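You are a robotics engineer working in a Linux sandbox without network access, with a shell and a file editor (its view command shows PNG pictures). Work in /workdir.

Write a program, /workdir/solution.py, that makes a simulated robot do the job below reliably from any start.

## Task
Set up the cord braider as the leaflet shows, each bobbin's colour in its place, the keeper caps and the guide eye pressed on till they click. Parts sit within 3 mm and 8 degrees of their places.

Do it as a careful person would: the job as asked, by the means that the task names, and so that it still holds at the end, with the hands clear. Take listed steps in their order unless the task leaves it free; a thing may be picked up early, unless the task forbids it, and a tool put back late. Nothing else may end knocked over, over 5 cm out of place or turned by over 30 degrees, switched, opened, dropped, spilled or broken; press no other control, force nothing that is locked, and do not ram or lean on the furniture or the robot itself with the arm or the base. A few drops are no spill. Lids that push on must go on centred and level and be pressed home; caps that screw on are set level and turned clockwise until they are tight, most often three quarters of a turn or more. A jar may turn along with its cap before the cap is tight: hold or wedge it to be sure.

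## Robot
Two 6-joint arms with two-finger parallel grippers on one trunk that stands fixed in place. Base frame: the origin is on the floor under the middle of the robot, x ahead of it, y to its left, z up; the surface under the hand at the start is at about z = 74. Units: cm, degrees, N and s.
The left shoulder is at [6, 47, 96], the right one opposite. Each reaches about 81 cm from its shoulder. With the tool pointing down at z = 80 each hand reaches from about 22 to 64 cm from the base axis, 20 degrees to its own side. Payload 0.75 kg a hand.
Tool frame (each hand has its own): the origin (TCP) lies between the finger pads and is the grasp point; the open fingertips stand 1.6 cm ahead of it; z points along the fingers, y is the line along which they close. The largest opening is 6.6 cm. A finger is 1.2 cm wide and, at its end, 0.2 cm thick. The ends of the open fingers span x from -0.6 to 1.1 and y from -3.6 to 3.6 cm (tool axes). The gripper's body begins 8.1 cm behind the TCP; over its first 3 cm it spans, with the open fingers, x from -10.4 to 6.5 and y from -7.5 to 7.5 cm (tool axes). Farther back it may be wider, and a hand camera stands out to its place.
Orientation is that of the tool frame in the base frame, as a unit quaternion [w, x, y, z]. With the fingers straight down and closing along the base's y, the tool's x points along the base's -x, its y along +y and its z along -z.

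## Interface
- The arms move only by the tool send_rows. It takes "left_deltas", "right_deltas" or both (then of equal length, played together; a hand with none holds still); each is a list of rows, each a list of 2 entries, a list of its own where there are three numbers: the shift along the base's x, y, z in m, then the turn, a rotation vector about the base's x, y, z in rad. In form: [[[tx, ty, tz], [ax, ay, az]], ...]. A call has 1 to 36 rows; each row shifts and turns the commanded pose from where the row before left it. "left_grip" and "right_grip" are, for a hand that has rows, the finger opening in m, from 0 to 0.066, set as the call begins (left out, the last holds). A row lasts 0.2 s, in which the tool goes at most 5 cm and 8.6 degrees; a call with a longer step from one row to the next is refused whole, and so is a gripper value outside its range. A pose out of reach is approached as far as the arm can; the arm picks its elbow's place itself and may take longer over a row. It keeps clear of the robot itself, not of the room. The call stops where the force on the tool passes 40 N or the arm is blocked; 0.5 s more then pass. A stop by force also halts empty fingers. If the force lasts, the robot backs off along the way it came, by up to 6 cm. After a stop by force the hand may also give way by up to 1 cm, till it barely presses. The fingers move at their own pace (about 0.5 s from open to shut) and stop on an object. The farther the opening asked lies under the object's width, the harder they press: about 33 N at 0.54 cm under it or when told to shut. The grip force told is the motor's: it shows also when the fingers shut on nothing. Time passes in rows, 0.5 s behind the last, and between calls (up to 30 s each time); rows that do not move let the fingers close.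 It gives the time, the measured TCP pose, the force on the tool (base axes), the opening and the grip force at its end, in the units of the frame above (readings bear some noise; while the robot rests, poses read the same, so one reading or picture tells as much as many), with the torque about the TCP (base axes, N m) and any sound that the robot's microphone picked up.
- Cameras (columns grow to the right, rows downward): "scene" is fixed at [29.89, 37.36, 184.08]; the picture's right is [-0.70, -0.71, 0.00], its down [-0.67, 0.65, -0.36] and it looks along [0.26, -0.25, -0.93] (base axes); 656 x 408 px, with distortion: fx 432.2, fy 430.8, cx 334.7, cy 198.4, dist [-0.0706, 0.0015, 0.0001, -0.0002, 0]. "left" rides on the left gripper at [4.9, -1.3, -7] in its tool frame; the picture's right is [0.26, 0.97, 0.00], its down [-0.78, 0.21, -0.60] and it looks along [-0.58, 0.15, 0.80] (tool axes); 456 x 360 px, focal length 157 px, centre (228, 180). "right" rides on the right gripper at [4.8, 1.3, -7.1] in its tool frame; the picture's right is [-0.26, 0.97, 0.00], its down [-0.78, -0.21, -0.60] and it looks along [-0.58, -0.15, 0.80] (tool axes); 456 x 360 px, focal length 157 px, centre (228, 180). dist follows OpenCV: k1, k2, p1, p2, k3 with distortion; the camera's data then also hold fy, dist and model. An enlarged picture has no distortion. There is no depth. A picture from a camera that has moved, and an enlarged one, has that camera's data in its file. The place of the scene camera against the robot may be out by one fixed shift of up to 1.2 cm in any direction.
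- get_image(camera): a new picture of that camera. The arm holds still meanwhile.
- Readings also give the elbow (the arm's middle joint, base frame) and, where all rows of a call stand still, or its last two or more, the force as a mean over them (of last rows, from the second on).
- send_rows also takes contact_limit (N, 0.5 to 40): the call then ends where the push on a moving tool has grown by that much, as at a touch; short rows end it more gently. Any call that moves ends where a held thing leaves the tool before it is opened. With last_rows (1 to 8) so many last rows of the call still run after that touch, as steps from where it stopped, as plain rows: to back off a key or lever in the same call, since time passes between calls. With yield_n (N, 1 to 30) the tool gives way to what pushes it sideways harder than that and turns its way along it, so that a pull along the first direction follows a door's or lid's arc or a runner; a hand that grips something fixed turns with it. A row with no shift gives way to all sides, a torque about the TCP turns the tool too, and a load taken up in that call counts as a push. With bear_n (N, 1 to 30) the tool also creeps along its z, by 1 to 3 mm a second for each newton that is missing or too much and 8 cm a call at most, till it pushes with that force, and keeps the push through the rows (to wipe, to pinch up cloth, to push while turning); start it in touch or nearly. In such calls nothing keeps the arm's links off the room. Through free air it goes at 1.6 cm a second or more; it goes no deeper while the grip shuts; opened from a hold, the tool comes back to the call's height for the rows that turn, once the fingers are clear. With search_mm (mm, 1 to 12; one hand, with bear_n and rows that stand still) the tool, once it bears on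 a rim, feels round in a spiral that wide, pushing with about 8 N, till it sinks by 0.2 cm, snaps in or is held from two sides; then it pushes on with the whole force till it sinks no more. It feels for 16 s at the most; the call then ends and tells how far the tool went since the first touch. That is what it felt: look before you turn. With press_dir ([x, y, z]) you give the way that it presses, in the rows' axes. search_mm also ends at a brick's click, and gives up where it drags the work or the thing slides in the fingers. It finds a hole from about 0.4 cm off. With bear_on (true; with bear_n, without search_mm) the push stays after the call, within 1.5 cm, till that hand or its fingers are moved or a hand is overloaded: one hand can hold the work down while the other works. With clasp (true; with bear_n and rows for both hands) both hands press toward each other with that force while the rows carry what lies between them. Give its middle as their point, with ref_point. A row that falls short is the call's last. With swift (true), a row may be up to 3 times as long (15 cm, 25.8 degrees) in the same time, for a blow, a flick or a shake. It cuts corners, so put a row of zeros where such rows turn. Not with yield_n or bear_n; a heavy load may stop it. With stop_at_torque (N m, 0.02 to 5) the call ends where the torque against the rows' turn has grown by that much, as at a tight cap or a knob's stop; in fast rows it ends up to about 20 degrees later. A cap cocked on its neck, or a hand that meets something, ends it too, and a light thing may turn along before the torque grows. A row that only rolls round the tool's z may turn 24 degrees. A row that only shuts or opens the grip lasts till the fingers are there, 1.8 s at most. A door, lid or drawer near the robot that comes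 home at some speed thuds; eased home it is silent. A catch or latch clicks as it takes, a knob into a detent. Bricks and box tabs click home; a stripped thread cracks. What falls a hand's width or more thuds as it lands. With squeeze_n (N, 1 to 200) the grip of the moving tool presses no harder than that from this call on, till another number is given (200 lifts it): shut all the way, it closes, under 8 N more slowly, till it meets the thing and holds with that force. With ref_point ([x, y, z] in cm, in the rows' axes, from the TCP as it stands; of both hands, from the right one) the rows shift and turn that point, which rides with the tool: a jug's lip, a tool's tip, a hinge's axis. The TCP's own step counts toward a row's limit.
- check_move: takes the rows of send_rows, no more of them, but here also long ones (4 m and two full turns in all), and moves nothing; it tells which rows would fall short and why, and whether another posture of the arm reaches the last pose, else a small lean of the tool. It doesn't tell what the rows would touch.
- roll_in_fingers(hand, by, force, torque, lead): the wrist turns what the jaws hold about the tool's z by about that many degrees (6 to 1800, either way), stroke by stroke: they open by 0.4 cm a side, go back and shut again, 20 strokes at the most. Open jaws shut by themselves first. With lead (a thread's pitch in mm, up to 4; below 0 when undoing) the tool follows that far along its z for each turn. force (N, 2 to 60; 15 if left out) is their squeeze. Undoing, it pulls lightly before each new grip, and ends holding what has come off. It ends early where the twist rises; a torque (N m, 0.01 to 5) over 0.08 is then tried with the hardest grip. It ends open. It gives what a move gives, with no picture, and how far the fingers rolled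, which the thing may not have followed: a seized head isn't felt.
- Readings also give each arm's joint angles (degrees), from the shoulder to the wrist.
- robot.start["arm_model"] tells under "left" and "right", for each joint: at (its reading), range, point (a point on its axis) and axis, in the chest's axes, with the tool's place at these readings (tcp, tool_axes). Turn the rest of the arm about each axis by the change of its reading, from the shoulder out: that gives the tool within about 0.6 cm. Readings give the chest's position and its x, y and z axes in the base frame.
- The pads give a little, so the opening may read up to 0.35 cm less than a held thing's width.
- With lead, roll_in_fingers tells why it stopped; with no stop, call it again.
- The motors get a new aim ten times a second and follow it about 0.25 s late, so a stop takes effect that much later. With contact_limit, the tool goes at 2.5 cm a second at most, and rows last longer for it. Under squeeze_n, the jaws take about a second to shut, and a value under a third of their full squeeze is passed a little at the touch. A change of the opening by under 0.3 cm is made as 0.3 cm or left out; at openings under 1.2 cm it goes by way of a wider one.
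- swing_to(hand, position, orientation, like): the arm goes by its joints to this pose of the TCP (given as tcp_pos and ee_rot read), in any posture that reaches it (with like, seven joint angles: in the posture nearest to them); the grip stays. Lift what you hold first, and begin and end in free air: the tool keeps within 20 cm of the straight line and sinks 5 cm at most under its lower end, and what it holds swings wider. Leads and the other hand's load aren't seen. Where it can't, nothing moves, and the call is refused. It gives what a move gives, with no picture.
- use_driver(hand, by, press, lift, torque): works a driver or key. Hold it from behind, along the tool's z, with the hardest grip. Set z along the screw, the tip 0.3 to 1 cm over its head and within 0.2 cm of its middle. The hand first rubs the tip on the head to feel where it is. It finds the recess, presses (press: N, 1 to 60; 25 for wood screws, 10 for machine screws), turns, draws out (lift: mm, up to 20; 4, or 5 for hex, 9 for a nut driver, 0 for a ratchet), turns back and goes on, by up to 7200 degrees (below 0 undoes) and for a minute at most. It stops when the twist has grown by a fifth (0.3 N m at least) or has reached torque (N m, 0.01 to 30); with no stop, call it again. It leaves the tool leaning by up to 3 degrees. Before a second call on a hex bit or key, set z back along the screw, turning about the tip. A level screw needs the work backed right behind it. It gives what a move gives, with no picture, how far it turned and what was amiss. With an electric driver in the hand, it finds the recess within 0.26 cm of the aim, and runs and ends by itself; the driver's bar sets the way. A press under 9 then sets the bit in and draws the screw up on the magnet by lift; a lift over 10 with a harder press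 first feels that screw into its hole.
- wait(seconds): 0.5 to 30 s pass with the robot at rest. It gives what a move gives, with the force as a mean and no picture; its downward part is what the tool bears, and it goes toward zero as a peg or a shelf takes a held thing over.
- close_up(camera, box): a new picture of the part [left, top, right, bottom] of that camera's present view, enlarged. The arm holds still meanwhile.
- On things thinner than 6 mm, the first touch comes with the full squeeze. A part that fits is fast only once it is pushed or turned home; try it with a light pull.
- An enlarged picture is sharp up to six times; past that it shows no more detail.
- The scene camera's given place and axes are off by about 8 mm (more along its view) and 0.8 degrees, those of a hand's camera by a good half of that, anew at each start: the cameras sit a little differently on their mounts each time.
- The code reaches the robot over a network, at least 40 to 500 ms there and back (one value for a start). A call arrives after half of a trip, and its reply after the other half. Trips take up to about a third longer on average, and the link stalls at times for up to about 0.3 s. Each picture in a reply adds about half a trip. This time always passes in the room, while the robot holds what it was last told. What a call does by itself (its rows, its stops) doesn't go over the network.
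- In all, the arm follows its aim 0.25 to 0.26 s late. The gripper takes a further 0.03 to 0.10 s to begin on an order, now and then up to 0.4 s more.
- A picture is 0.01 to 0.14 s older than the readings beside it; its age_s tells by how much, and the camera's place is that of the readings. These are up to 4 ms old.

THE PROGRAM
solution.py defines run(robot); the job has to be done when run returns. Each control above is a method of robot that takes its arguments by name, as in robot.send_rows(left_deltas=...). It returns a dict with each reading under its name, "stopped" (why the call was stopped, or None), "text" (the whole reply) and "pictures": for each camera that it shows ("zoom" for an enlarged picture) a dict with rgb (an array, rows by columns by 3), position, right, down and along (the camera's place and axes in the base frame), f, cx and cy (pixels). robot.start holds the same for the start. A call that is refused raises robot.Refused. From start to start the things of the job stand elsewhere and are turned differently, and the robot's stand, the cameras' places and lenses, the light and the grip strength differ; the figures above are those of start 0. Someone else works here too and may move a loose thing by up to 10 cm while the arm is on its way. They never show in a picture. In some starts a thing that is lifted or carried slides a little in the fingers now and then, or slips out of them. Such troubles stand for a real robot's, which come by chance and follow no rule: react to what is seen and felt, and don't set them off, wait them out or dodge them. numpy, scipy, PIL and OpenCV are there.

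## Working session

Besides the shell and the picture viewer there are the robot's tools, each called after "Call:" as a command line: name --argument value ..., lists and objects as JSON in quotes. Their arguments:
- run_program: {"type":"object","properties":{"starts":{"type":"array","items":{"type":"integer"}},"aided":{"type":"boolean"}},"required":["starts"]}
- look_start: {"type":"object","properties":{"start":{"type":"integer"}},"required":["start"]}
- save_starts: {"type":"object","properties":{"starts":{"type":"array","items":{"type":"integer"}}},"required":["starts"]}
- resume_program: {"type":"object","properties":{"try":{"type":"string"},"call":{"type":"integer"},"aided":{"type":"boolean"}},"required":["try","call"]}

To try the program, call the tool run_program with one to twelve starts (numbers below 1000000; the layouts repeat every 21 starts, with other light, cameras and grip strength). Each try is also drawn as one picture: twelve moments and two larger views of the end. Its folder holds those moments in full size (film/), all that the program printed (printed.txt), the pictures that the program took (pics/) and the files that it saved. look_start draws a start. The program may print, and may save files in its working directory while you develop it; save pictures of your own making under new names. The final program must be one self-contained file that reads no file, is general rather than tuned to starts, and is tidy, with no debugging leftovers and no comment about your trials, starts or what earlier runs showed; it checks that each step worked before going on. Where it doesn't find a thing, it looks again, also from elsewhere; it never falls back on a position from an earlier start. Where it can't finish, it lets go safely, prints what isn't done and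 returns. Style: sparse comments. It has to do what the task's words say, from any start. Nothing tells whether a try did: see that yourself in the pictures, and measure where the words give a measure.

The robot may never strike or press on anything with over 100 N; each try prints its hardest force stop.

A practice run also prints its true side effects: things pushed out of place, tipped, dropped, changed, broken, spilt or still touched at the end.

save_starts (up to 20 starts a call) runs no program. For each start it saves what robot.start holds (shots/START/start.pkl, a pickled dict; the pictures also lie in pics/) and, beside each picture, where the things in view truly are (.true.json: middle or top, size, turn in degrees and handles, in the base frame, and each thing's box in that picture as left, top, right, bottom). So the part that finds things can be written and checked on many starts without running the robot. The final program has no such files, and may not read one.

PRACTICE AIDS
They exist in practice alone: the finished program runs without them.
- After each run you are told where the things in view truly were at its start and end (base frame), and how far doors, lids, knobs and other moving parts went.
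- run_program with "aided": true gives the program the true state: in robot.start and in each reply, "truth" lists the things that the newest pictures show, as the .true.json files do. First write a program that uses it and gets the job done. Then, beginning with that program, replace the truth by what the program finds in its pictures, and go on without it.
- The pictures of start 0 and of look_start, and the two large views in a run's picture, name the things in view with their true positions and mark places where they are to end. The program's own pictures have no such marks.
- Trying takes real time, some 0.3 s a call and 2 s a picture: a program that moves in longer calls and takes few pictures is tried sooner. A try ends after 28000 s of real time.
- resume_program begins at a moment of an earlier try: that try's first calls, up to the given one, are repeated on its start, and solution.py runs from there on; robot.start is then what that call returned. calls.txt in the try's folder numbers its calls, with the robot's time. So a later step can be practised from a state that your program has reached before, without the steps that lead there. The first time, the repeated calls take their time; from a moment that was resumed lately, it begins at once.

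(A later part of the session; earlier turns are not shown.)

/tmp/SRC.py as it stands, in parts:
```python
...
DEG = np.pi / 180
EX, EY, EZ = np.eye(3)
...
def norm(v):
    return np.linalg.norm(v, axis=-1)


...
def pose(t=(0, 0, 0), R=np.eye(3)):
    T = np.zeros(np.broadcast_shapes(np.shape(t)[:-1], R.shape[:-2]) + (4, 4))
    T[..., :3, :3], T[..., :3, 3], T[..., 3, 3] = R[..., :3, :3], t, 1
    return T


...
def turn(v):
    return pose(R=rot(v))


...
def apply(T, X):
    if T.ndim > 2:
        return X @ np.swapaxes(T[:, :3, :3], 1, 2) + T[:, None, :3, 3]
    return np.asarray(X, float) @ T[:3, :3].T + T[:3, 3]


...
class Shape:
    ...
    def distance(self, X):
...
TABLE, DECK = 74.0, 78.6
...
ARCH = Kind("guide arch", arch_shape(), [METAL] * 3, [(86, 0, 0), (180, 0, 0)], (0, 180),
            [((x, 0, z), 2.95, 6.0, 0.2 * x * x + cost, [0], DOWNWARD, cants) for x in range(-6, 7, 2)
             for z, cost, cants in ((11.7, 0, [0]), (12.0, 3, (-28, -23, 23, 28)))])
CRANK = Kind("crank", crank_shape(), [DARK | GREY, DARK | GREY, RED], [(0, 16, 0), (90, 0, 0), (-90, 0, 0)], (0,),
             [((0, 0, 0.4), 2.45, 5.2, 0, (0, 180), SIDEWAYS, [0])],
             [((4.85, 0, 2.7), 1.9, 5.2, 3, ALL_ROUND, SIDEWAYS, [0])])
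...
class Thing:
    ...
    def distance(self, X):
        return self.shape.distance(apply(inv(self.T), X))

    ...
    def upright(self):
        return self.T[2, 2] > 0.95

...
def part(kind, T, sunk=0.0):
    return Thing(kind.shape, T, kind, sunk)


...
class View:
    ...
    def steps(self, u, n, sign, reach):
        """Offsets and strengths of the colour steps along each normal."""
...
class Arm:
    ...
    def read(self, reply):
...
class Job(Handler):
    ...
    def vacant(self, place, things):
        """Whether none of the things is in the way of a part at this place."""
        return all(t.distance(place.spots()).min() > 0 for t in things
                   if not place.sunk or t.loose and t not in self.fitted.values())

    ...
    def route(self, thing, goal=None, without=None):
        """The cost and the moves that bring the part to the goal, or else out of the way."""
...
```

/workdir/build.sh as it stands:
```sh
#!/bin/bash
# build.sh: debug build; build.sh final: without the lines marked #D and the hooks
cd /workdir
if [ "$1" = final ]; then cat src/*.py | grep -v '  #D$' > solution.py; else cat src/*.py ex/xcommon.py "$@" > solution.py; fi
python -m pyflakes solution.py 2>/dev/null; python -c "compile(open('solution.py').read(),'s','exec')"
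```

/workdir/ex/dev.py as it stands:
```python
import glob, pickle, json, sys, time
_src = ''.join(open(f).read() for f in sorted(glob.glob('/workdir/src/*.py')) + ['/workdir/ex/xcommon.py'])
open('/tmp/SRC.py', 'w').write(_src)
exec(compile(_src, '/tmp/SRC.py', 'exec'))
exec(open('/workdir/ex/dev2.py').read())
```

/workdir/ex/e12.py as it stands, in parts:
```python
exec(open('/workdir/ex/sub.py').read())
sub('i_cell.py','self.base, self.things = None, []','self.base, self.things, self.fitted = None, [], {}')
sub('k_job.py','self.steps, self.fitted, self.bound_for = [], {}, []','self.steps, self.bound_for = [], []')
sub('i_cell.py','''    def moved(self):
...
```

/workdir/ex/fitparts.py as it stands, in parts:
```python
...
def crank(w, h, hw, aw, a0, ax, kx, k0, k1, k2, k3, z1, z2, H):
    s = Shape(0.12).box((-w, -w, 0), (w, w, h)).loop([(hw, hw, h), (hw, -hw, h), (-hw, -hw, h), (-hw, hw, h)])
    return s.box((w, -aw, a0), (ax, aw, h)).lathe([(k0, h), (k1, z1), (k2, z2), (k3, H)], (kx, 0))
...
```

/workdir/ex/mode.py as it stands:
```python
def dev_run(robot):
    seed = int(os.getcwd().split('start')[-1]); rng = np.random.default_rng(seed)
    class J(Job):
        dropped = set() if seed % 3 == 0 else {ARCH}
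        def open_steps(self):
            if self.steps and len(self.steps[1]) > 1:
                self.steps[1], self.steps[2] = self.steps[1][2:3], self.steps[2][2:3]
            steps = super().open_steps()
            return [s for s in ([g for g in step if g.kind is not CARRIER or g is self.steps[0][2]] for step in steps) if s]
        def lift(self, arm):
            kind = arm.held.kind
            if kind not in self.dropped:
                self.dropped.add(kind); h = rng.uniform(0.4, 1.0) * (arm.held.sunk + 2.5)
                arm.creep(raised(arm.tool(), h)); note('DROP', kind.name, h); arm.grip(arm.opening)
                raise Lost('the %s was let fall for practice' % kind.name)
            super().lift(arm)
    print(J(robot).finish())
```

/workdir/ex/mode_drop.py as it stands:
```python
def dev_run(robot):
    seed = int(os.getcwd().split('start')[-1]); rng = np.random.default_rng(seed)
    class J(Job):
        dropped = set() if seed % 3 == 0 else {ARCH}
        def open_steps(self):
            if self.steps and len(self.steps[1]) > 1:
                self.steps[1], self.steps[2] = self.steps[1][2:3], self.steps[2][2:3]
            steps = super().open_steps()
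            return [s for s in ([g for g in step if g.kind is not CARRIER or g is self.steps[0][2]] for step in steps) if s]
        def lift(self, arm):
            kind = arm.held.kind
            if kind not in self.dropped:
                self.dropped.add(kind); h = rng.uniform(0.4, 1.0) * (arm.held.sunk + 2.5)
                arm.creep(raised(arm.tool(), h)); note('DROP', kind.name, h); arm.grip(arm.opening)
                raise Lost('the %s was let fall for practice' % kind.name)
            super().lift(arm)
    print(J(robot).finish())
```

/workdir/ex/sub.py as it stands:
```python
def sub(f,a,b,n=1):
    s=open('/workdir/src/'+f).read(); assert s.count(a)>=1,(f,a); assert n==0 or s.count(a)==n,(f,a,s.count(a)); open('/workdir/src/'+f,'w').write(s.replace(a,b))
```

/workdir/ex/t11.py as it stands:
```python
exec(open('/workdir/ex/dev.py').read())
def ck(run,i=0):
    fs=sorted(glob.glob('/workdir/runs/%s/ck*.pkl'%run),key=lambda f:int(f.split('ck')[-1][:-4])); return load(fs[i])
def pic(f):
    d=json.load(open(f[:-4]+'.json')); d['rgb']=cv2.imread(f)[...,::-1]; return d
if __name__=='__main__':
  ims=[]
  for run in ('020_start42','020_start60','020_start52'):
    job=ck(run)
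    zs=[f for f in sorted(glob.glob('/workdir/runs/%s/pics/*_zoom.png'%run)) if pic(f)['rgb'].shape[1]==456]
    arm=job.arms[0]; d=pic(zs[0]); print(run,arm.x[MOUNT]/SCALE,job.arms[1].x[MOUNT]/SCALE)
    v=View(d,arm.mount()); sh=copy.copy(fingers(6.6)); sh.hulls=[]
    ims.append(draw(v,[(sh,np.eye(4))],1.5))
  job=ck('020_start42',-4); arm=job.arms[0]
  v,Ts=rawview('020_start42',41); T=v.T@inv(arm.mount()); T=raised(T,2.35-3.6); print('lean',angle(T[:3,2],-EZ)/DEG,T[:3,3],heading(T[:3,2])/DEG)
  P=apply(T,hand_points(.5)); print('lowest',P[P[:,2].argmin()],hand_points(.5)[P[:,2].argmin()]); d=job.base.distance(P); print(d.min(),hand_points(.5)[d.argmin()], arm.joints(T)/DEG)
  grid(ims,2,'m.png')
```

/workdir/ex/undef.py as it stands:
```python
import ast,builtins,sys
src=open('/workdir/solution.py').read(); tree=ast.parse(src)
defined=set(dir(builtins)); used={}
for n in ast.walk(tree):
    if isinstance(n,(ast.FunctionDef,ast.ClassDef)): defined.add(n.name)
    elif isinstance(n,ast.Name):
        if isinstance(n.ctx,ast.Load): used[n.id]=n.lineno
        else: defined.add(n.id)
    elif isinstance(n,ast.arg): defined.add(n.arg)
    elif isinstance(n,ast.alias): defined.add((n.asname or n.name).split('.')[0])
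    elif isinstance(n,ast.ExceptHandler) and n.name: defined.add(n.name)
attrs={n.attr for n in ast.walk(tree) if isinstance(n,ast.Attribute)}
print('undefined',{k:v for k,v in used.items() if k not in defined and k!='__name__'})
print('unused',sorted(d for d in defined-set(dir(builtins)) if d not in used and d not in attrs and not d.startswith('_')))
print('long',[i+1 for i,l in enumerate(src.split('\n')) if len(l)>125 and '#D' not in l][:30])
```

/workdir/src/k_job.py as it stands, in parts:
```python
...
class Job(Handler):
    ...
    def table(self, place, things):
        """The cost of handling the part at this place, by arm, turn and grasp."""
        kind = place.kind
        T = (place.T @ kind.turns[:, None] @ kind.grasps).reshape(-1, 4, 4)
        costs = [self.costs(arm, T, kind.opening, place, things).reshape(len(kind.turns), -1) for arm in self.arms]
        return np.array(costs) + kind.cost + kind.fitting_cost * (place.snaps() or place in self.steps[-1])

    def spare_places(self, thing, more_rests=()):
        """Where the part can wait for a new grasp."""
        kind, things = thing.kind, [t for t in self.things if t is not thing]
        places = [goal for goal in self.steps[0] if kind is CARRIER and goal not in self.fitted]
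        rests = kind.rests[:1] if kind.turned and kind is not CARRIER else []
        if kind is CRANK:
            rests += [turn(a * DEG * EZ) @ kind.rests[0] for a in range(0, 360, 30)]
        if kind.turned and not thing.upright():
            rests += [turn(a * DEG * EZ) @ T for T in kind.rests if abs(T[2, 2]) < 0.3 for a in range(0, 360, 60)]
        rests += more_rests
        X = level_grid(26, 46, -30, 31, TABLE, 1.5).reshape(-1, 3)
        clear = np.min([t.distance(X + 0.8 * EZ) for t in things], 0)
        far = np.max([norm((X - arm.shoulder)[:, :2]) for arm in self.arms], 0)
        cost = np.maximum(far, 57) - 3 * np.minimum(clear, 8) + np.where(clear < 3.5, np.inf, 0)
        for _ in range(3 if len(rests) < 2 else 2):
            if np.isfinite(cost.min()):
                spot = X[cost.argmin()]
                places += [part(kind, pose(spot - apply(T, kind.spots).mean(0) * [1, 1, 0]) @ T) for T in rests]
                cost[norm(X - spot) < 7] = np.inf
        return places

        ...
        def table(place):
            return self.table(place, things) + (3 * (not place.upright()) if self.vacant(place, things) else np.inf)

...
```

View /workdir/pics/m.png

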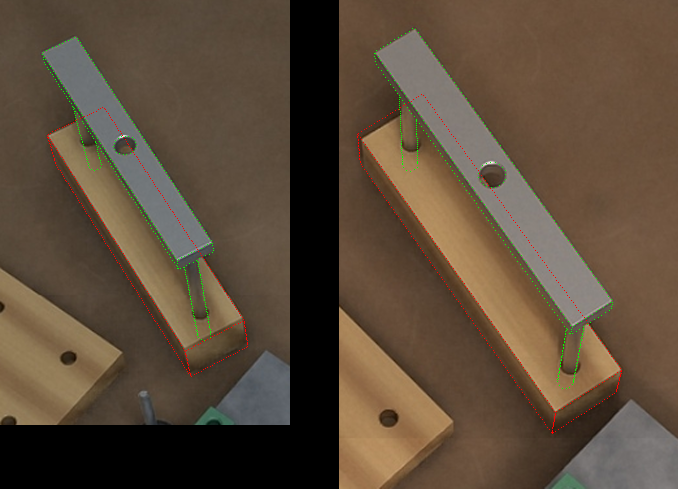

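```bash
cd /workdir; sed -i '1i def checkpoint(job): pass' ex/mode_drop.py; cp ex/mode_drop.py ex/mode.py; ./build.sh
```

```text
(no output)
```

Call:
run_program --starts '[209,900,918,189,190,901,908,912]'

```text
start 209: the program ran to its end; ended at 1196 s after 514 calls; force stops 0; side effects: none; picture: runs/033_start209/film.png
truly, at the start (base frame, cm): bobbin carrier middle [73.2, 42.1, 78.7], turned -56.0 degrees; red cord bobbin middle [34.2, -25.0, 76.6], turned -76.0 degrees; bobbin carrier middle [63.0, 10.7, 78.7], turned -16.0 degrees; gold cord bobbin middle [41.2, -38.3, 76.6], turned 82.0 degrees; bobbin carrier middle [39.0, 13.5, 78.7], turned -105.0 degrees; red cord bobbin middle [51.0, -36.6, 76.6], turned -154.0 degrees; bobbin carrier middle [32.3, 36.0, 78.7], turned -6.0 degrees; blue cord bobbin middle [33.9, -3.4, 76.6], turned 36.0 degrees; guide arch middle [55.6, 33.0, 81.4], turned -89.0 degrees; hand crank middle [61.0, -28.9, 78.5], turned -91.0 degrees; keeper cap middle [50.3, -50.6, 74.7], turned 164.0 degrees; keeper cap middle [46.4, -19.6, 74.7], turned -106.0 degrees; keeper cap middle [52.7, -22.4, 74.7], turned 117.0 degrees; keeper cap middle [61.0, -15.6, 74.7], turned 19.0 degrees; ceramic guide eye middle [56.8, -14.9, 74.9], turned -91.0 degrees; crank holder middle [61.0, -27.8, 75.8], turned -91.0 degrees
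truly, at the end (base frame, cm): bobbin carrier middle [73.2, 42.1, 78.7], turned -56.0 degrees; red cord bobbin middle [34.2, -25.0, 76.6], turned -76.0 degrees; bobbin carrier middle [63.0, 10.7, 78.7], turned -16.0 degrees; gold cord bobbin middle [41.2, -38.3, 76.6], turned 82.0 degrees; bobbin carrier middle [39.0, 13.5, 78.7], turned -105.0 degrees; red cord bobbin middle [44.5, 11.5, 82.8], turned 145.0 degrees; bobbin carrier middle [44.5, 11.4, 81.8], turned -36.0 degrees; blue cord bobbin middle [33.9, -3.4, 76.6], turned 36.0 degrees; guide arch middle [48.9, 7.0, 85.5], turned -90.0 degrees; hand crank middle [46.5, -9.4, 80.4], turned -180.0 degrees; keeper cap middle [50.3, -50.6, 74.7], turned 164.0 degrees; keeper cap middle [46.4, -19.6, 74.7], turned -106.0 degrees; keeper cap middle [52.7, -22.4, 74.7], turned 117.0 degrees; keeper cap middle [44.5, 11.4, 86.2], turned 148.0 degrees; ceramic guide eye middle [48.9, 7.0, 92.4], turned -32.0 degrees
Setback: the carrier was let fall for practice.
Setback: the red bobbin was let fall for practice.
Setback: the keeper cap was let fall for practice.
Setback: the guide eye was let fall for practice.
Setback: the crank was let fall for practice.
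None

start 900: the program ran to its end; ended at 1470 s after 633 calls; force stops 0; side effects: none; picture: runs/033_start900/film.png
truly, at the start (base frame, cm): bobbin carrier middle [31.5, 28.5, 78.7], turned -145.0 degrees; red cord bobbin middle [44.2, -44.3, 76.6], turned -86.0 degrees; bobbin carrier middle [30.2, 13.0, 78.7], turned -148.0 degrees; gold cord bobbin middle [32.9, -30.7, 76.6], turned 151.0 degrees; bobbin carrier middle [41.6, 36.1, 78.7], turned 70.0 degrees; red cord bobbin middle [38.3, -60.8, 76.6], turned 169.0 degrees; bobbin carrier middle [33.6, 5.2, 78.7], turned -102.0 degrees; blue cord bobbin middle [33.6, -14.3, 76.6], turned 152.0 degrees; guide arch middle [61.7, 20.5, 81.4], turned -116.0 degrees; hand crank middle [55.4, -44.2, 78.5], turned -117.0 degrees; keeper cap middle [59.6, -21.2, 74.7], turned 159.0 degrees; keeper cap middle [61.2, -30.3, 74.7], turned -164.0 degrees; keeper cap middle [44.1, -38.0, 74.7], turned 159.0 degrees; keeper cap middle [72.0, -34.3, 74.7], turned 118.0 degrees; ceramic guide eye middle [59.8, -45.0, 74.9], turned -7.0 degrees; carrier holder middle [45.2, 19.0, 75.1], turned -90.0 degrees
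truly, at the end (base frame, cm): bobbin carrier middle [31.5, 28.5, 78.7], turned -145.0 degrees; red cord bobbin middle [44.2, -44.3, 76.6], turned -86.0 degrees; bobbin carrier middle [30.2, 13.0, 78.7], turned -148.0 degrees; gold cord bobbin middle [32.9, -30.7, 76.6], turned 151.0 degrees; bobbin carrier middle [41.6, 36.1, 78.7], turned 70.0 degrees; red cord bobbin middle [44.5, -3.6, 82.8], turned -122.0 degrees; bobbin carrier middle [44.5, -3.6, 81.8], turned -142.0 degrees; blue cord bobbin middle [33.6, -14.3, 76.6], turned 152.0 degrees; guide arch middle [48.9, -8.0, 85.5], turned -90.0 degrees; hand crank middle [46.5, -24.4, 80.4], turned -180.0 degrees; keeper cap middle [44.5, -3.6, 86.2], turned -146.0 degrees; keeper cap middle [61.4, -30.3, 74.7], turned -164.0 degrees; keeper cap middle [44.1, -38.0, 74.7], turned 159.0 degrees; keeper cap middle [72.0, -34.3, 74.7], turned 118.0 degrees; ceramic guide eye middle [48.9, -8.0, 92.4], turned -75.0 degrees
Setback: the carrier was let fall for practice.
Setback: the red bobbin was let fall for practice.
Setback: the keeper cap was let fall for practice.
Setback: the guide arch was let fall for practice.
Setback: the guide arch slipped out of the fingers.
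Setback: the guide eye was let fall for practice.
Setback: the crank was let fall for practice.
Setback: the crank is not to be found.
Setback: the crank is not where it was.
Setback: the crank is not where it was.
None

start 918: the program ran to its end; ended at 917 s after 429 calls; force stops 0; side effects: none; picture: runs/033_start918/film.png
truly, at the start (base frame, cm): bobbin carrier middle [62.9, 14.7, 78.7], turned 149.0 degrees; red cord bobbin middle [62.7, -9.8, 76.6], turned 74.0 degrees; bobbin carrier middle [71.6, 39.8, 78.7], turned -168.0 degrees; gold cord bobbin middle [32.8, -41.6, 76.6], turned -91.0 degrees; bobbin carrier middle [33.5, 26.9, 78.7], turned -55.0 degrees; red cord bobbin middle [37.0, 0.9, 76.6], turned 83.0 degrees; bobbin carrier middle [40.8, 47.1, 78.7], turned -95.0 degrees; blue cord bobbin middle [50.4, -20.0, 76.6], turned 155.0 degrees; guide arch middle [58.9, 36.9, 81.4], turned -87.0 degrees; hand crank middle [63.0, -23.9, 78.5], turned -89.0 degrees; keeper cap middle [51.2, -28.7, 74.7], turned -111.0 degrees; keeper cap middle [45.2, -31.9, 74.7], turned 60.0 degrees; keeper cap middle [39.7, -24.2, 74.7], turned 78.0 degrees; keeper cap middle [46.2, -44.2, 74.7], turned -117.0 degrees; ceramic guide eye middle [42.3, -17.3, 74.9], turned -159.0 degrees; crank holder middle [63.0, -22.8, 75.8], turned -89.0 degrees
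truly, at the end (base frame, cm): bobbin carrier middle [62.9, 14.7, 78.7], turned 149.0 degrees; red cord bobbin middle [62.7, -9.8, 76.6], turned 74.0 degrees; bobbin carrier middle [71.6, 39.8, 78.7], turned -168.0 degrees; gold cord bobbin middle [32.8, -41.6, 76.6], turned -91.0 degrees; bobbin carrier middle [33.5, 26.9, 78.7], turned -55.0 degrees; red cord bobbin middle [44.5, 11.3, 82.8], turned 53.0 degrees; bobbin carrier middle [44.5, 11.3, 81.8], turned -74.0 degrees; blue cord bobbin middle [50.4, -20.0, 76.6], turned 155.0 degrees; guide arch middle [48.9, 7.0, 85.5], turned 90.0 degrees; hand crank middle [69.1, -26.9, 75.3], turned -95.0 degrees; keeper cap middle [44.5, 11.3, 86.2], turned -91.0 degrees; keeper cap middle [45.2, -31.9, 74.7], turned 60.0 degrees; keeper cap middle [39.7, -24.2, 74.7], turned 78.0 degrees; keeper cap middle [46.2, -44.2, 74.7], turned -117.0 degrees; ceramic guide eye middle [48.9, 7.0, 92.4], turned -60.0 degrees
Setback: the carrier was let fall for practice.
Setback: the red bobbin was let fall for practice.
Setback: the keeper cap was let fall for practice.
Setback: the guide arch was let fall for practice.
Setback: the guide eye was let fall for practice.
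Setback: the crank was let fall for practice.
Setback: no hand can bring the crank to its place.
Setback: no hand can bring the crank to its place.
Setback: no hand can bring the crank to its place.
Setback: no hand can bring the crank to its place.
Setback: no hand can bring the crank to its place.
no hand can bring the crank to its place

start 189: the program ran to its end; ended at 927 s after 381 calls; force stops 0; side effects: none; picture: runs/033_start189/film.png
truly, at the start (base frame, cm): bobbin carrier middle [35.1, 13.9, 78.7], turned -79.0 degrees; red cord bobbin middle [49.1, -26.9, 76.6], turned 27.0 degrees; bobbin carrier middle [36.2, 28.6, 75.2], turned 150.0 degrees; gold cord bobbin middle [53.5, -36.1, 76.6], turned 138.0 degrees; bobbin carrier middle [63.7, 27.2, 78.7], turned 129.0 degrees; red cord bobbin middle [35.4, -31.9, 76.6], turned 72.0 degrees; bobbin carrier middle [56.3, 30.8, 78.7], turned -124.0 degrees; blue cord bobbin middle [54.9, -8.3, 76.6], turned -37.0 degrees; guide arch middle [65.6, 48.3, 81.4], turned -105.0 degrees; hand crank middle [65.7, -17.0, 78.5], turned -92.0 degrees; keeper cap middle [38.9, -17.5, 74.7], turned -159.0 degrees; keeper cap middle [59.0, -26.9, 74.7], turned 148.0 degrees; keeper cap middle [45.0, -16.9, 74.7], turned -137.0 degrees; keeper cap middle [34.6, -15.3, 74.7], turned -28.0 degrees; ceramic guide eye middle [52.4, -17.6, 74.9], turned 32.0 degrees; carrier holder middle [38.5, 42.1, 75.1], turned -78.0 degrees
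truly, at the end (base frame, cm): red cord bobbin middle [49.5, 21.4, 82.8], turned 117.0 degrees; bobbin carrier middle [36.2, 28.6, 75.2], turned 150.0 degrees; gold cord bobbin middle [53.5, -36.1, 76.6], turned 138.0 degrees; bobbin carrier middle [63.7, 27.2, 78.7], turned 129.0 degrees; red cord bobbin middle [35.2, -31.9, 76.6], turned 72.0 degrees; bobbin carrier middle [56.3, 30.8, 78.7], turned -124.0 degrees; blue cord bobbin middle [54.9, -8.3, 76.6], turned -37.0 degrees; guide arch middle [57.4, 50.4, 77.1], turned -105.0 degrees; hand crank middle [65.7, -17.0, 78.5], turned -92.0 degrees; keeper cap middle [38.9, -17.5, 74.7], turned -159.0 degrees; keeper cap middle [59.0, -26.9, 74.7], turned 148.0 degrees; keeper cap middle [45.0, -16.9, 74.7], turned -137.0 degrees; keeper cap middle [49.5, 21.4, 86.2], turned 62.0 degrees; ceramic guide eye middle [52.4, -17.6, 74.9], turned 32.0 degrees; carrier holder middle [38.5, 42.1, 75.1], turned -78.0 degrees
Setback: the carrier was let fall for practice.
Setback: the red bobbin was let fall for practice.
Setback: the keeper cap was let fall for practice.
Setback: the guide arch was let fall for practice.
Setback: the guide arch is not where it was.
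Setback: no hand can bring the guide arch to its place.
Setback: no hand can bring the guide arch to its place.
Setback: no hand can bring the guide arch to its place.
Setback: no hand can bring the guide arch to its place.
no hand can bring the guide arch to its place

start 190: the program ran to its end; ended at 1093 s after 422 calls; force stops 0; side effects: none; picture: runs/033_start190/film.png
truly, at the start (base frame, cm): bobbin carrier middle [28.1, 22.8, 78.7], turned 159.0 degrees; red cord bobbin middle [38.2, -11.1, 76.6], turned 151.0 degrees; bobbin carrier middle [43.0, 7.2, 78.7], turned -18.0 degrees; gold cord bobbin middle [35.2, 2.7, 76.6], turned -8.0 degrees; bobbin carrier middle [55.3, 23.0, 78.7], turned 68.0 degrees; red cord bobbin middle [46.0, -20.2, 76.6], turned 108.0 degrees; bobbin carrier middle [37.8, 35.1, 78.7], turned 128.0 degrees; blue cord bobbin middle [44.6, -38.2, 76.6], turned -21.0 degrees; guide arch middle [66.6, 32.1, 81.4], turned -74.0 degrees; hand crank middle [58.4, -26.8, 78.5], turned -69.0 degrees; keeper cap middle [58.9, -47.8, 74.7], turned 47.0 degrees; keeper cap middle [28.5, -25.5, 74.7], turned 55.0 degrees; keeper cap middle [39.2, -31.9, 74.7], turned -165.0 degrees; keeper cap middle [66.0, -23.1, 74.7], turned -91.0 degrees; ceramic guide eye middle [64.5, -10.0, 74.9], turned -73.0 degrees; carrier holder middle [50.2, 34.0, 75.1], turned -90.0 degrees
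truly, at the end (base frame, cm): bobbin carrier middle [28.1, 22.8, 78.7], turned 159.0 degrees; red cord bobbin middle [49.5, 11.4, 82.8], turned -179.0 degrees; bobbin carrier middle [43.0, 7.2, 78.7], turned -18.0 degrees; gold cord bobbin middle [35.2, 2.7, 76.6], turned -8.0 degrees; bobbin carrier middle [55.3, 23.0, 78.7], turned 68.0 degrees; red cord bobbin middle [46.0, -20.2, 76.6], turned 108.0 degrees; bobbin carrier middle [49.4, 11.4, 81.8], turned 108.0 degrees; blue cord bobbin middle [44.6, -38.2, 76.6], turned -21.0 degrees; guide arch middle [53.9, 7.0, 85.5], turned -90.0 degrees; hand crank middle [63.9, -26.4, 75.3], turned -62.0 degrees; keeper cap middle [49.4, 11.4, 86.2], turned 115.0 degrees; keeper cap middle [30.4, -22.8, 74.7], turned -127.0 degrees; keeper cap middle [39.2, -31.9, 74.7], turned -165.0 degrees; keeper cap middle [66.0, -23.1, 74.7], turned -91.0 degrees; ceramic guide eye middle [53.9, 7.0, 92.4], turned -65.0 degrees
Setback: the carrier was let fall for practice.
Setback: the red bobbin was let fall for practice.
Setback: the keeper cap was let fall for practice.
Setback: the guide eye was let fall for practice.
Setback: the crank was let fall for practice.
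Setback: no hand can bring the crank to its place.
Setback: no hand can bring the crank to its place.
Setback: no hand can bring the crank to its place.
Setback: no hand can bring the crank to its place.
Setback: no hand can bring the crank to its place.
no hand can bring the crank to its place

start 901: the program ran to its end; ended at 1079 s after 425 calls; force stops 0; side effects: none; picture: runs/033_start901/film.png
truly, at the start (base frame, cm): bobbin carrier middle [57.6, 17.2, 78.7], turned 172.0 degrees; red cord bobbin middle [43.0, -40.2, 76.6], turned 43.0 degrees; bobbin carrier middle [45.9, 19.5, 78.7], turned 24.0 degrees; gold cord bobbin middle [33.6, -6.7, 76.6], turned -156.0 degrees; bobbin carrier middle [64.4, 26.2, 78.7], turned -158.0 degrees; red cord bobbin middle [47.4, -28.2, 76.6], turned 155.0 degrees; bobbin carrier middle [27.6, 4.8, 78.7], turned 178.0 degrees; blue cord bobbin middle [65.8, -18.9, 76.6], turned -54.0 degrees; guide arch middle [56.2, 34.1, 81.4], turned -92.0 degrees; hand crank middle [63.5, -35.1, 78.5], turned -57.0 degrees; keeper cap middle [46.2, -53.0, 74.7], turned -68.0 degrees; keeper cap middle [34.4, -32.8, 74.7], turned -5.0 degrees; keeper cap middle [67.6, -31.1, 74.7], turned 64.0 degrees; keeper cap middle [27.3, -36.8, 74.7], turned 107.0 degrees; ceramic guide eye middle [65.5, -29.6, 74.9], turned 71.0 degrees; carrier holder middle [45.2, 29.0, 75.1], turned -90.0 degrees
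truly, at the end (base frame, cm): bobbin carrier middle [57.6, 17.2, 78.7], turned 172.0 degrees; red cord bobbin middle [43.0, -40.2, 76.6], turned 43.0 degrees; bobbin carrier middle [45.9, 19.5, 78.7], turned 24.0 degrees; gold cord bobbin middle [33.6, -6.7, 76.6], turned -156.0 degrees; bobbin carrier middle [64.4, 26.2, 78.7], turned -158.0 degrees; red cord bobbin middle [44.5, 6.4, 82.8], turned -143.0 degrees; bobbin carrier middle [44.5, 6.4, 81.8], turned -173.0 degrees; blue cord bobbin middle [65.8, -18.9, 76.6], turned -54.0 degrees; guide arch middle [48.9, 2.0, 85.5], turned -90.0 degrees; hand crank middle [46.5, -14.4, 80.4], turned 180.0 degrees; keeper cap middle [44.5, 6.4, 86.2], turned 39.0 degrees; keeper cap middle [34.4, -32.8, 74.7], turned -5.0 degrees; keeper cap middle [67.6, -31.1, 74.7], turned 64.0 degrees; keeper cap middle [27.3, -36.8, 74.7], turned 107.0 degrees; ceramic guide eye middle [48.9, 2.0, 92.4], turned 110.0 degrees
Setback: the carrier was let fall for practice.
Setback: the red bobbin is not where it was.
Setback: the red bobbin was let fall for practice.
Setback: the keeper cap was let fall for practice.
Setback: the guide eye was let fall for practice.
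Setback: the crank was let fall for practice.
None

start 908: the program ran to its end; ended at 1141 s after 424 calls; force stops 0; side effects: none; picture: runs/033_start908/film.png
truly, at the start (base frame, cm): bobbin carrier middle [35.7, 11.7, 78.7], turned -39.0 degrees; red cord bobbin middle [39.1, -17.0, 76.6], turned 92.0 degrees; bobbin carrier middle [62.2, 17.9, 78.7], turned 103.0 degrees; gold cord bobbin middle [44.3, -23.9, 76.6], turned -87.0 degrees; bobbin carrier middle [30.8, 26.3, 78.7], turned 167.0 degrees; red cord bobbin middle [31.2, -8.1, 76.6], turned -151.0 degrees; bobbin carrier middle [27.7, 38.2, 78.7], turned -111.0 degrees; blue cord bobbin middle [64.3, 5.4, 76.6], turned -118.0 degrees; guide arch middle [62.1, 37.1, 81.4], turned -93.0 degrees; hand crank middle [63.4, -8.6, 78.5], turned -99.0 degrees; keeper cap middle [28.8, 0.3, 74.7], turned -166.0 degrees; keeper cap middle [38.4, -25.9, 74.7], turned 15.0 degrees; keeper cap middle [47.7, -40.0, 74.7], turned -73.0 degrees; keeper cap middle [56.9, -20.4, 74.7], turned 2.0 degrees; ceramic guide eye middle [62.7, -22.2, 74.9], turned -20.0 degrees; carrier holder middle [45.2, 39.0, 75.1], turned -90.0 degrees
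truly, at the end (base frame, cm): bobbin carrier middle [44.5, 16.4, 81.8], turned 1.0 degrees; red cord bobbin middle [39.1, -17.0, 76.6], turned 92.0 degrees; bobbin carrier middle [62.2, 17.9, 78.7], turned 103.0 degrees; gold cord bobbin middle [44.3, -23.9, 76.6], turned -87.0 degrees; bobbin carrier middle [30.6, 26.5, 78.8], turned 167.0 degrees; red cord bobbin middle [44.4, 16.4, 82.8], turned 169.0 degrees; bobbin carrier middle [27.7, 38.2, 78.7], turned -111.0 degrees; blue cord bobbin middle [64.3, 5.4, 76.6], turned -118.0 degrees; guide arch middle [48.9, 12.0, 85.5], turned -90.0 degrees; hand crank middle [46.5, -4.4, 80.4], turned 180.0 degrees; keeper cap middle [44.5, 16.4, 86.2], turned -87.0 degrees; keeper cap middle [38.4, -25.9, 74.7], turned 15.0 degrees; keeper cap middle [47.7, -40.0, 74.7], turned -73.0 degrees; keeper cap middle [56.9, -20.4, 74.7], turned 2.0 degrees; ceramic guide eye middle [48.9, 12.0, 92.4], turned 74.0 degrees; carrier holder middle [45.2, 39.0, 75.1], turned -90.0 degrees
Setback: the carrier was let fall for practice.
Setback: the red bobbin was let fall for practice.
Setback: the keeper cap was let fall for practice.
Setback: the guide eye was let fall for practice.
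Setback: the crank was let fall for practice.
None

start 912: the program ran to its end; ended at 741 s after 290 calls; force stops 0; side effects: none; picture: runs/033_start912/film.png
truly, at the start (base frame, cm): bobbin carrier middle [25.8, 46.0, 78.7], turned 70.0 degrees; red cord bobbin middle [40.4, -39.5, 76.6], turned -92.0 degrees; bobbin carrier middle [26.8, 21.1, 78.7], turned -159.0 degrees; gold cord bobbin middle [60.5, 14.4, 76.6], turned -48.0 degrees; bobbin carrier middle [47.5, 50.3, 75.2], turned -11.0 degrees; red cord bobbin middle [31.8, 5.5, 76.6], turned 97.0 degrees; bobbin carrier middle [34.3, 15.9, 78.7], turned -49.0 degrees; blue cord bobbin middle [33.4, -8.3, 76.6], turned 13.0 degrees; guide arch middle [58.5, 36.1, 81.4], turned -103.0 degrees; hand crank middle [58.1, -20.0, 78.5], turned -103.0 degrees; keeper cap middle [38.5, -34.0, 74.7], turned 117.0 degrees; keeper cap middle [61.0, -32.7, 74.7], turned -121.0 degrees; keeper cap middle [30.6, -17.0, 74.7], turned 32.0 degrees; keeper cap middle [47.7, -36.0, 74.7], turned -107.0 degrees; ceramic guide eye middle [52.4, -2.5, 75.9], turned 62.0 degrees; crank holder middle [58.3, -18.9, 75.8], turned -103.0 degrees
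truly, at the end (base frame, cm): bobbin carrier middle [25.8, 46.0, 78.7], turned 70.0 degrees; red cord bobbin middle [40.4, -39.5, 76.6], turned -92.0 degrees; bobbin carrier middle [26.8, 21.1, 78.7], turned -159.0 degrees; gold cord bobbin middle [60.5, 14.4, 76.6], turned -48.0 degrees; bobbin carrier middle [47.5, 50.3, 75.2], turned -11.0 degrees; red cord bobbin middle [44.4, 16.4, 82.8], turned 147.0 degrees; bobbin carrier middle [44.4, 16.4, 81.8], turned -8.0 degrees; blue cord bobbin middle [33.4, -8.3, 76.6], turned 13.0 degrees; guide arch middle [65.1, 34.9, 77.2], turned -103.0 degrees; hand crank middle [58.1, -20.0, 78.5], turned -103.0 degrees; keeper cap middle [38.5, -34.0, 74.7], turned 117.0 degrees; keeper cap middle [61.0, -32.7, 74.7], turned -121.0 degrees; keeper cap middle [44.4, 16.4, 86.2], turned 31.0 degrees; keeper cap middle [47.7, -36.0, 74.7], turned -107.0 degrees; ceramic guide eye middle [52.4, -2.5, 75.9], turned 62.0 degrees; carrier holder middle [43.4, 37.6, 75.1], turned -94.0 degrees
Setback: the carrier was let fall for practice.
Setback: the red bobbin was let fall for practice.
Setback: the keeper cap was let fall for practice.
Setback: the guide arch was let fall for practice.
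Setback: no hand can bring the guide arch to its place.
Setback: no hand can bring the guide arch to its place.
Setback: no hand can bring the guide arch to its place.
Setback: no hand can bring the guide arch to its place.
Setback: no hand can bring the guide arch to its place.
no hand can bring the guide arch to its place
```

```bash
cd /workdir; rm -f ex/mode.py
grep -v "    go\|creep\|press" runs/033_start900/notes.txt | grep -B7 -A2 "slipped out" | cut -c1-170; grep "LOOK\|TROUBLE\|^right\|^left\|sight" runs/033_start900/notes.txt | sed -n '/crank was let/,$p' | sed 's/np.float64//g; s/array//g' | grep -v "missing \['crank'\]" | cut -c1-130 | head -24
cat > ex/t36.py <<'E'
__name__='x'; exec(open('/workdir/ex/t11.py').read())
rng=np.random.default_rng(1)
for run in ('027_start162','027_start148','028_start176','028_start180'):
    job=ck(run,-2); job.strays=set(); crank=[t for t in job.things if t.kind is CRANK][0]; home=crank.T.copy(); out=[]; t0=time.time()
    for n in range(6):
        while True:
            T=pose(np.r_[home[:2,3]+rng.normal(0,5,2),TABLE])@turn(rng.uniform(0,6.3)*EZ)@CRANK.rests[1+n%2]
            if job.vacant(part(CRANK,T),[t for t in job.things if t is not crank]): break
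        crank.T,crank.sunk=T,0
        c,_,m=job.route(crank,job.steps[-1][0]); out.append((round(c),len(m)) if np.isfinite(c) else tuple(T[:2,3].round()))
    print(run,out,'%.0fs'%(time.time()-t0))
E
python ex/t36.py | sed 's/np.float64//g'
```

```text
left guide arch [64.03 23.12 74.61] -> [50.32 -7.83 78.7 ] lean 38 t 704.5
 sight #29 0.78 268 own 0.95 [-0.39 -0.92  0.15 -0.01  0.01  0.12]
 sight #30 0.95 307 own 0.88 [-0.62 -1.33 -0.07 -0.04  0.    0.17]
 sight #31 0.93 308 own 0.81 [-0.01 -0.04 -0.   -0.03 -0.01  0.1 ]
 at grasp [ 0.04 -0.01  0.08  0.05 -0.29 -0.32]
 gap 2.96 2.95
  TEXT ['stopped in row 13 (left hand): the held thing left the tool; the commanded pose is now the measured one'] F [1.4, 0.4, -2.4] [0.5, -0.5, 0.2] call 292
TROUBLE the guide arch slipped out of the fingers t 729.5
LOOK 11 missing ['guide arch'] tipped [] t 738.4
LOOK 12 missing [] tipped [] t 758.7
TROUBLE the crank was let fall for practice t 1010.0
TROUBLE the crank is not to be found t 1268.7
LOOK 27 missing [] tipped [] t 1270.5
right crank [ 57.89 -41.73  75.74] -> [ 50.22 -24.23  77.95] lean 28 t 1270.5
 sight #54 0.48 332 own 0.57 [-1.09 -2.24 -0.57 -1.7  -1.03 -2.85]
TROUBLE the crank is not where it was t 1292.9
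LOOK 28 missing [] tipped [] t 1300.3
right crank [ 57.8  -41.83  75.81] -> [ 50.22 -24.23  77.95] lean 44 t 1300.3
 sight #55 0.49 141 own 0.83 [-0.33 -1.85 -1.26  1.13 -0.66 -3.7 ]
TROUBLE the crank is not where it was t 1337.2
LOOK 30 missing [] tipped [('crank', ([ 56.24, -44.4 ,  76.53]), (0.93))] t 1364.2
right crank [ 56.24 -44.4   76.53] -> [ 50.22 -24.23  77.95] lean 7 t 1391.6
 sight #56 0.86 396 own 0.94 [ 0.08  0.19  0.05  1.04  0.04 -0.28]
 sight #57 0.73 352 own 0.92 [-0.05 -0.02  0.09  0.05  0.72  0.09]
 sight #58 0.82 302 own 0.91 [ 0.03 -0.05  0.1  -2.24  0.31  0.33]
 sight #63 0.90 301 own 0.92 [-0.11  0.03 -0.13  0.59  1.52 -0.94]
027_start162 [(36, 2), ((62.0), (-15.0)), (34, 2), ((61.0), (-11.0)), (71, 1), (69, 2)] 60s
027_start148 [((60.0), (-23.0)), (50, 2), ((59.0), (-19.0)), (36, 2), (62, 1), ((61.0), (-24.0))] 60s
028_start176 [((62.0), (-28.0)), (33, 2), (56, 1), (35, 2), ((64.0), (-35.0)), (32, 2)] 94s
028_start180 [((64.0), (-9.0)), ((50.0), (-11.0)), ((64.0), (-7.0)), ((67.0), (-1.0)), ((62.0), (-13.0)), ((60.0), (-17.0))] 3s
```

```bash
cd /workdir; cat > /tmp/e.py <<'E'
exec(open('/workdir/ex/sub.py').read())
sub('k_job.py','''        if kind.turned and not thing.upright():
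            rests += [turn(a * DEG * EZ) @ T for T in kind.rests if abs(T[2, 2]) < 0.3 for a in range(0, 360, 60)]
''','''        if kind is not ARCH and not thing.upright():
            lying = [T for T in kind.rests if abs(T[2, 2]) < 0.3 and T[2, 1] * thing.T[2, 1] >= -kind.turned]
            rests += [turn(a * DEG * EZ) @ T for T in lying for a in range(0, 360, 60)]
''')
E
python /tmp/e.py; cat >> ex/t36.py <<'E'
    t=job.table(crank,[t for t in job.things if t is not crank]); print('  last pick cost',t.min())
E
python ex/t36.py | sed 's/np.float64//g'
```

```text
027_start162 [(36, 2), ((62.0), (-15.0)), (34, 2), ((61.0), (-11.0)), (50, 3), (52, 3)] 72s
  last pick cost 3.4724224268300334
027_start148 [((60.0), (-23.0)), (50, 2), (50, 3), (36, 2), (50, 3), ((61.0), (-24.0))] 69s
  last pick cost inf
028_start176 [(92, 3), (33, 2), (50, 3), (35, 2), (50, 3), (32, 2)] 106s
  last pick cost 3.469703864573988
028_start180 [((64.0), (-9.0)), ((50.0), (-11.0)), ((64.0), (-7.0)), ((67.0), (-1.0)), ((62.0), (-13.0)), ((60.0), (-17.0))] 3s
  last pick cost inf
```

```bash
cd /workdir; cat > /tmp/v.py <<'E'
__name__='x'; exec(open('/workdir/ex/t11.py').read())
rng=np.random.default_rng(1)
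for run in ('027_start162','027_start148','028_start176','028_start180'):
    job=ck(run,-2); crank=[t for t in job.things if t.kind is CRANK][0]; home=crank.T.copy(); out=[]
    rest=[t for t in job.things if t is not crank]
    for n in range(6):
        while True:
            T=pose(np.r_[home[:2,3]+rng.normal(0,5,2),TABLE])@turn(rng.uniform(0,6.3)*EZ)@CRANK.rests[1+n%2]
            if job.vacant(part(CRANK,T),rest): break
        crank.T,crank.sunk=T,0; knob=apply(T,[4.85,0,3.9])
        t=job.table(crank,rest); print(run,knob.round(),'pick %.1f'%t.min(),'alone %.1f'%job.table(crank,rest[:1]).min(),'near %.1f'%min(x.distance(knob) for x in rest),'reach %.0f'%norm(knob-job.arms[1].shoulder), 'goal %.1f'%job.table(job.steps[-1][0],rest).min())
E
python /tmp/v.py
```

```text
027_start162 [ 55. -28.  75.] pick 3.5 alone 3.5 near 5.0 reach 57 goal 3.3
027_start162 [ 67. -12.  75.] pick inf alone inf near 3.5 reach 73 goal 3.3
027_start162 [ 44. -29.  75.] pick 3.6 alone 3.6 near 16.4 reach 47 goal 3.3
027_start162 [ 67. -10.  75.] pick inf alone inf near 4.4 reach 74 goal 3.3
027_start162 [ 50. -16.  75.] pick 3.5 alone 3.5 near 3.8 reach 58 goal 3.3
027_start162 [ 56. -28.  75.] pick 3.5 alone 3.5 near 3.9 reach 58 goal 3.3
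027_start148 [ 65. -19.  75.] pick inf alone inf near 7.1 reach 69 goal 3.4
027_start148 [ 48. -21.  75.] pick 3.5 alone 3.5 near 4.4 reach 53 goal 3.4
027_start148 [ 57. -13.  75.] pick 3.8 alone 3.8 near 2.1 reach 65 goal 3.4
027_start148 [ 39. -24.  75.] pick 3.5 alone 3.5 near 13.6 reach 45 goal 3.4
027_start148 [ 47. -16.  75.] pick 3.5 alone 3.5 near 5.2 reach 55 goal 3.4
027_start148 [ 66. -27.  75.] pick inf alone inf near 5.0 reach 67 goal 3.4
028_start176 [ 67. -24.  75.] pick 24.6 alone 24.6 near 5.0 reach 68 goal 3.2
028_start176 [ 46. -30.  75.] pick 3.5 alone 3.5 near 6.1 reach 49 goal 3.2
028_start176 [ 43. -20.  75.] pick 3.5 alone 3.5 near 3.2 reach 50 goal 3.2
028_start176 [ 45. -22.  75.] pick 3.5 alone 3.5 near 4.7 reach 51 goal 3.2
028_start176 [ 62. -29.  75.] pick 3.7 alone 3.5 near 3.7 reach 63 goal 3.2
028_start176 [ 47. -35.  75.] pick 3.5 alone 3.5 near 3.9 reach 47 goal 3.2
028_start180 [ 70. -12.  75.] pick inf alone inf near 8.9 reach 75 goal 3.2
028_start180 [54. -6. 75.] pick inf alone 25.3 near 2.1 reach 67 goal 3.2
028_start180 [60. -2. 75.] pick inf alone inf near 3.0 reach 73 goal 3.2
028_start180 [65. -7. 75.] pick inf alone inf near 3.6 reach 74 goal 3.2
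028_start180 [ 68. -12.  75.] pick inf alone inf near 6.9 reach 74 goal 3.2
028_start180 [ 66. -15.  75.] pick inf alone inf near 6.0 reach 71 goal 3.2
```

```bash
cd /workdir; ./build.sh final; python ex/undef.py; awk 'length>120' solution.py | wc -l; wc -l solution.py; grep -n "#D\|note(\|DEBUG\|LOGS\|open(" solution.py | head; cp solution.py ex/final_034.py
```

```text
undefined {}
unused ['run']
long []
0
1935 solution.py
```

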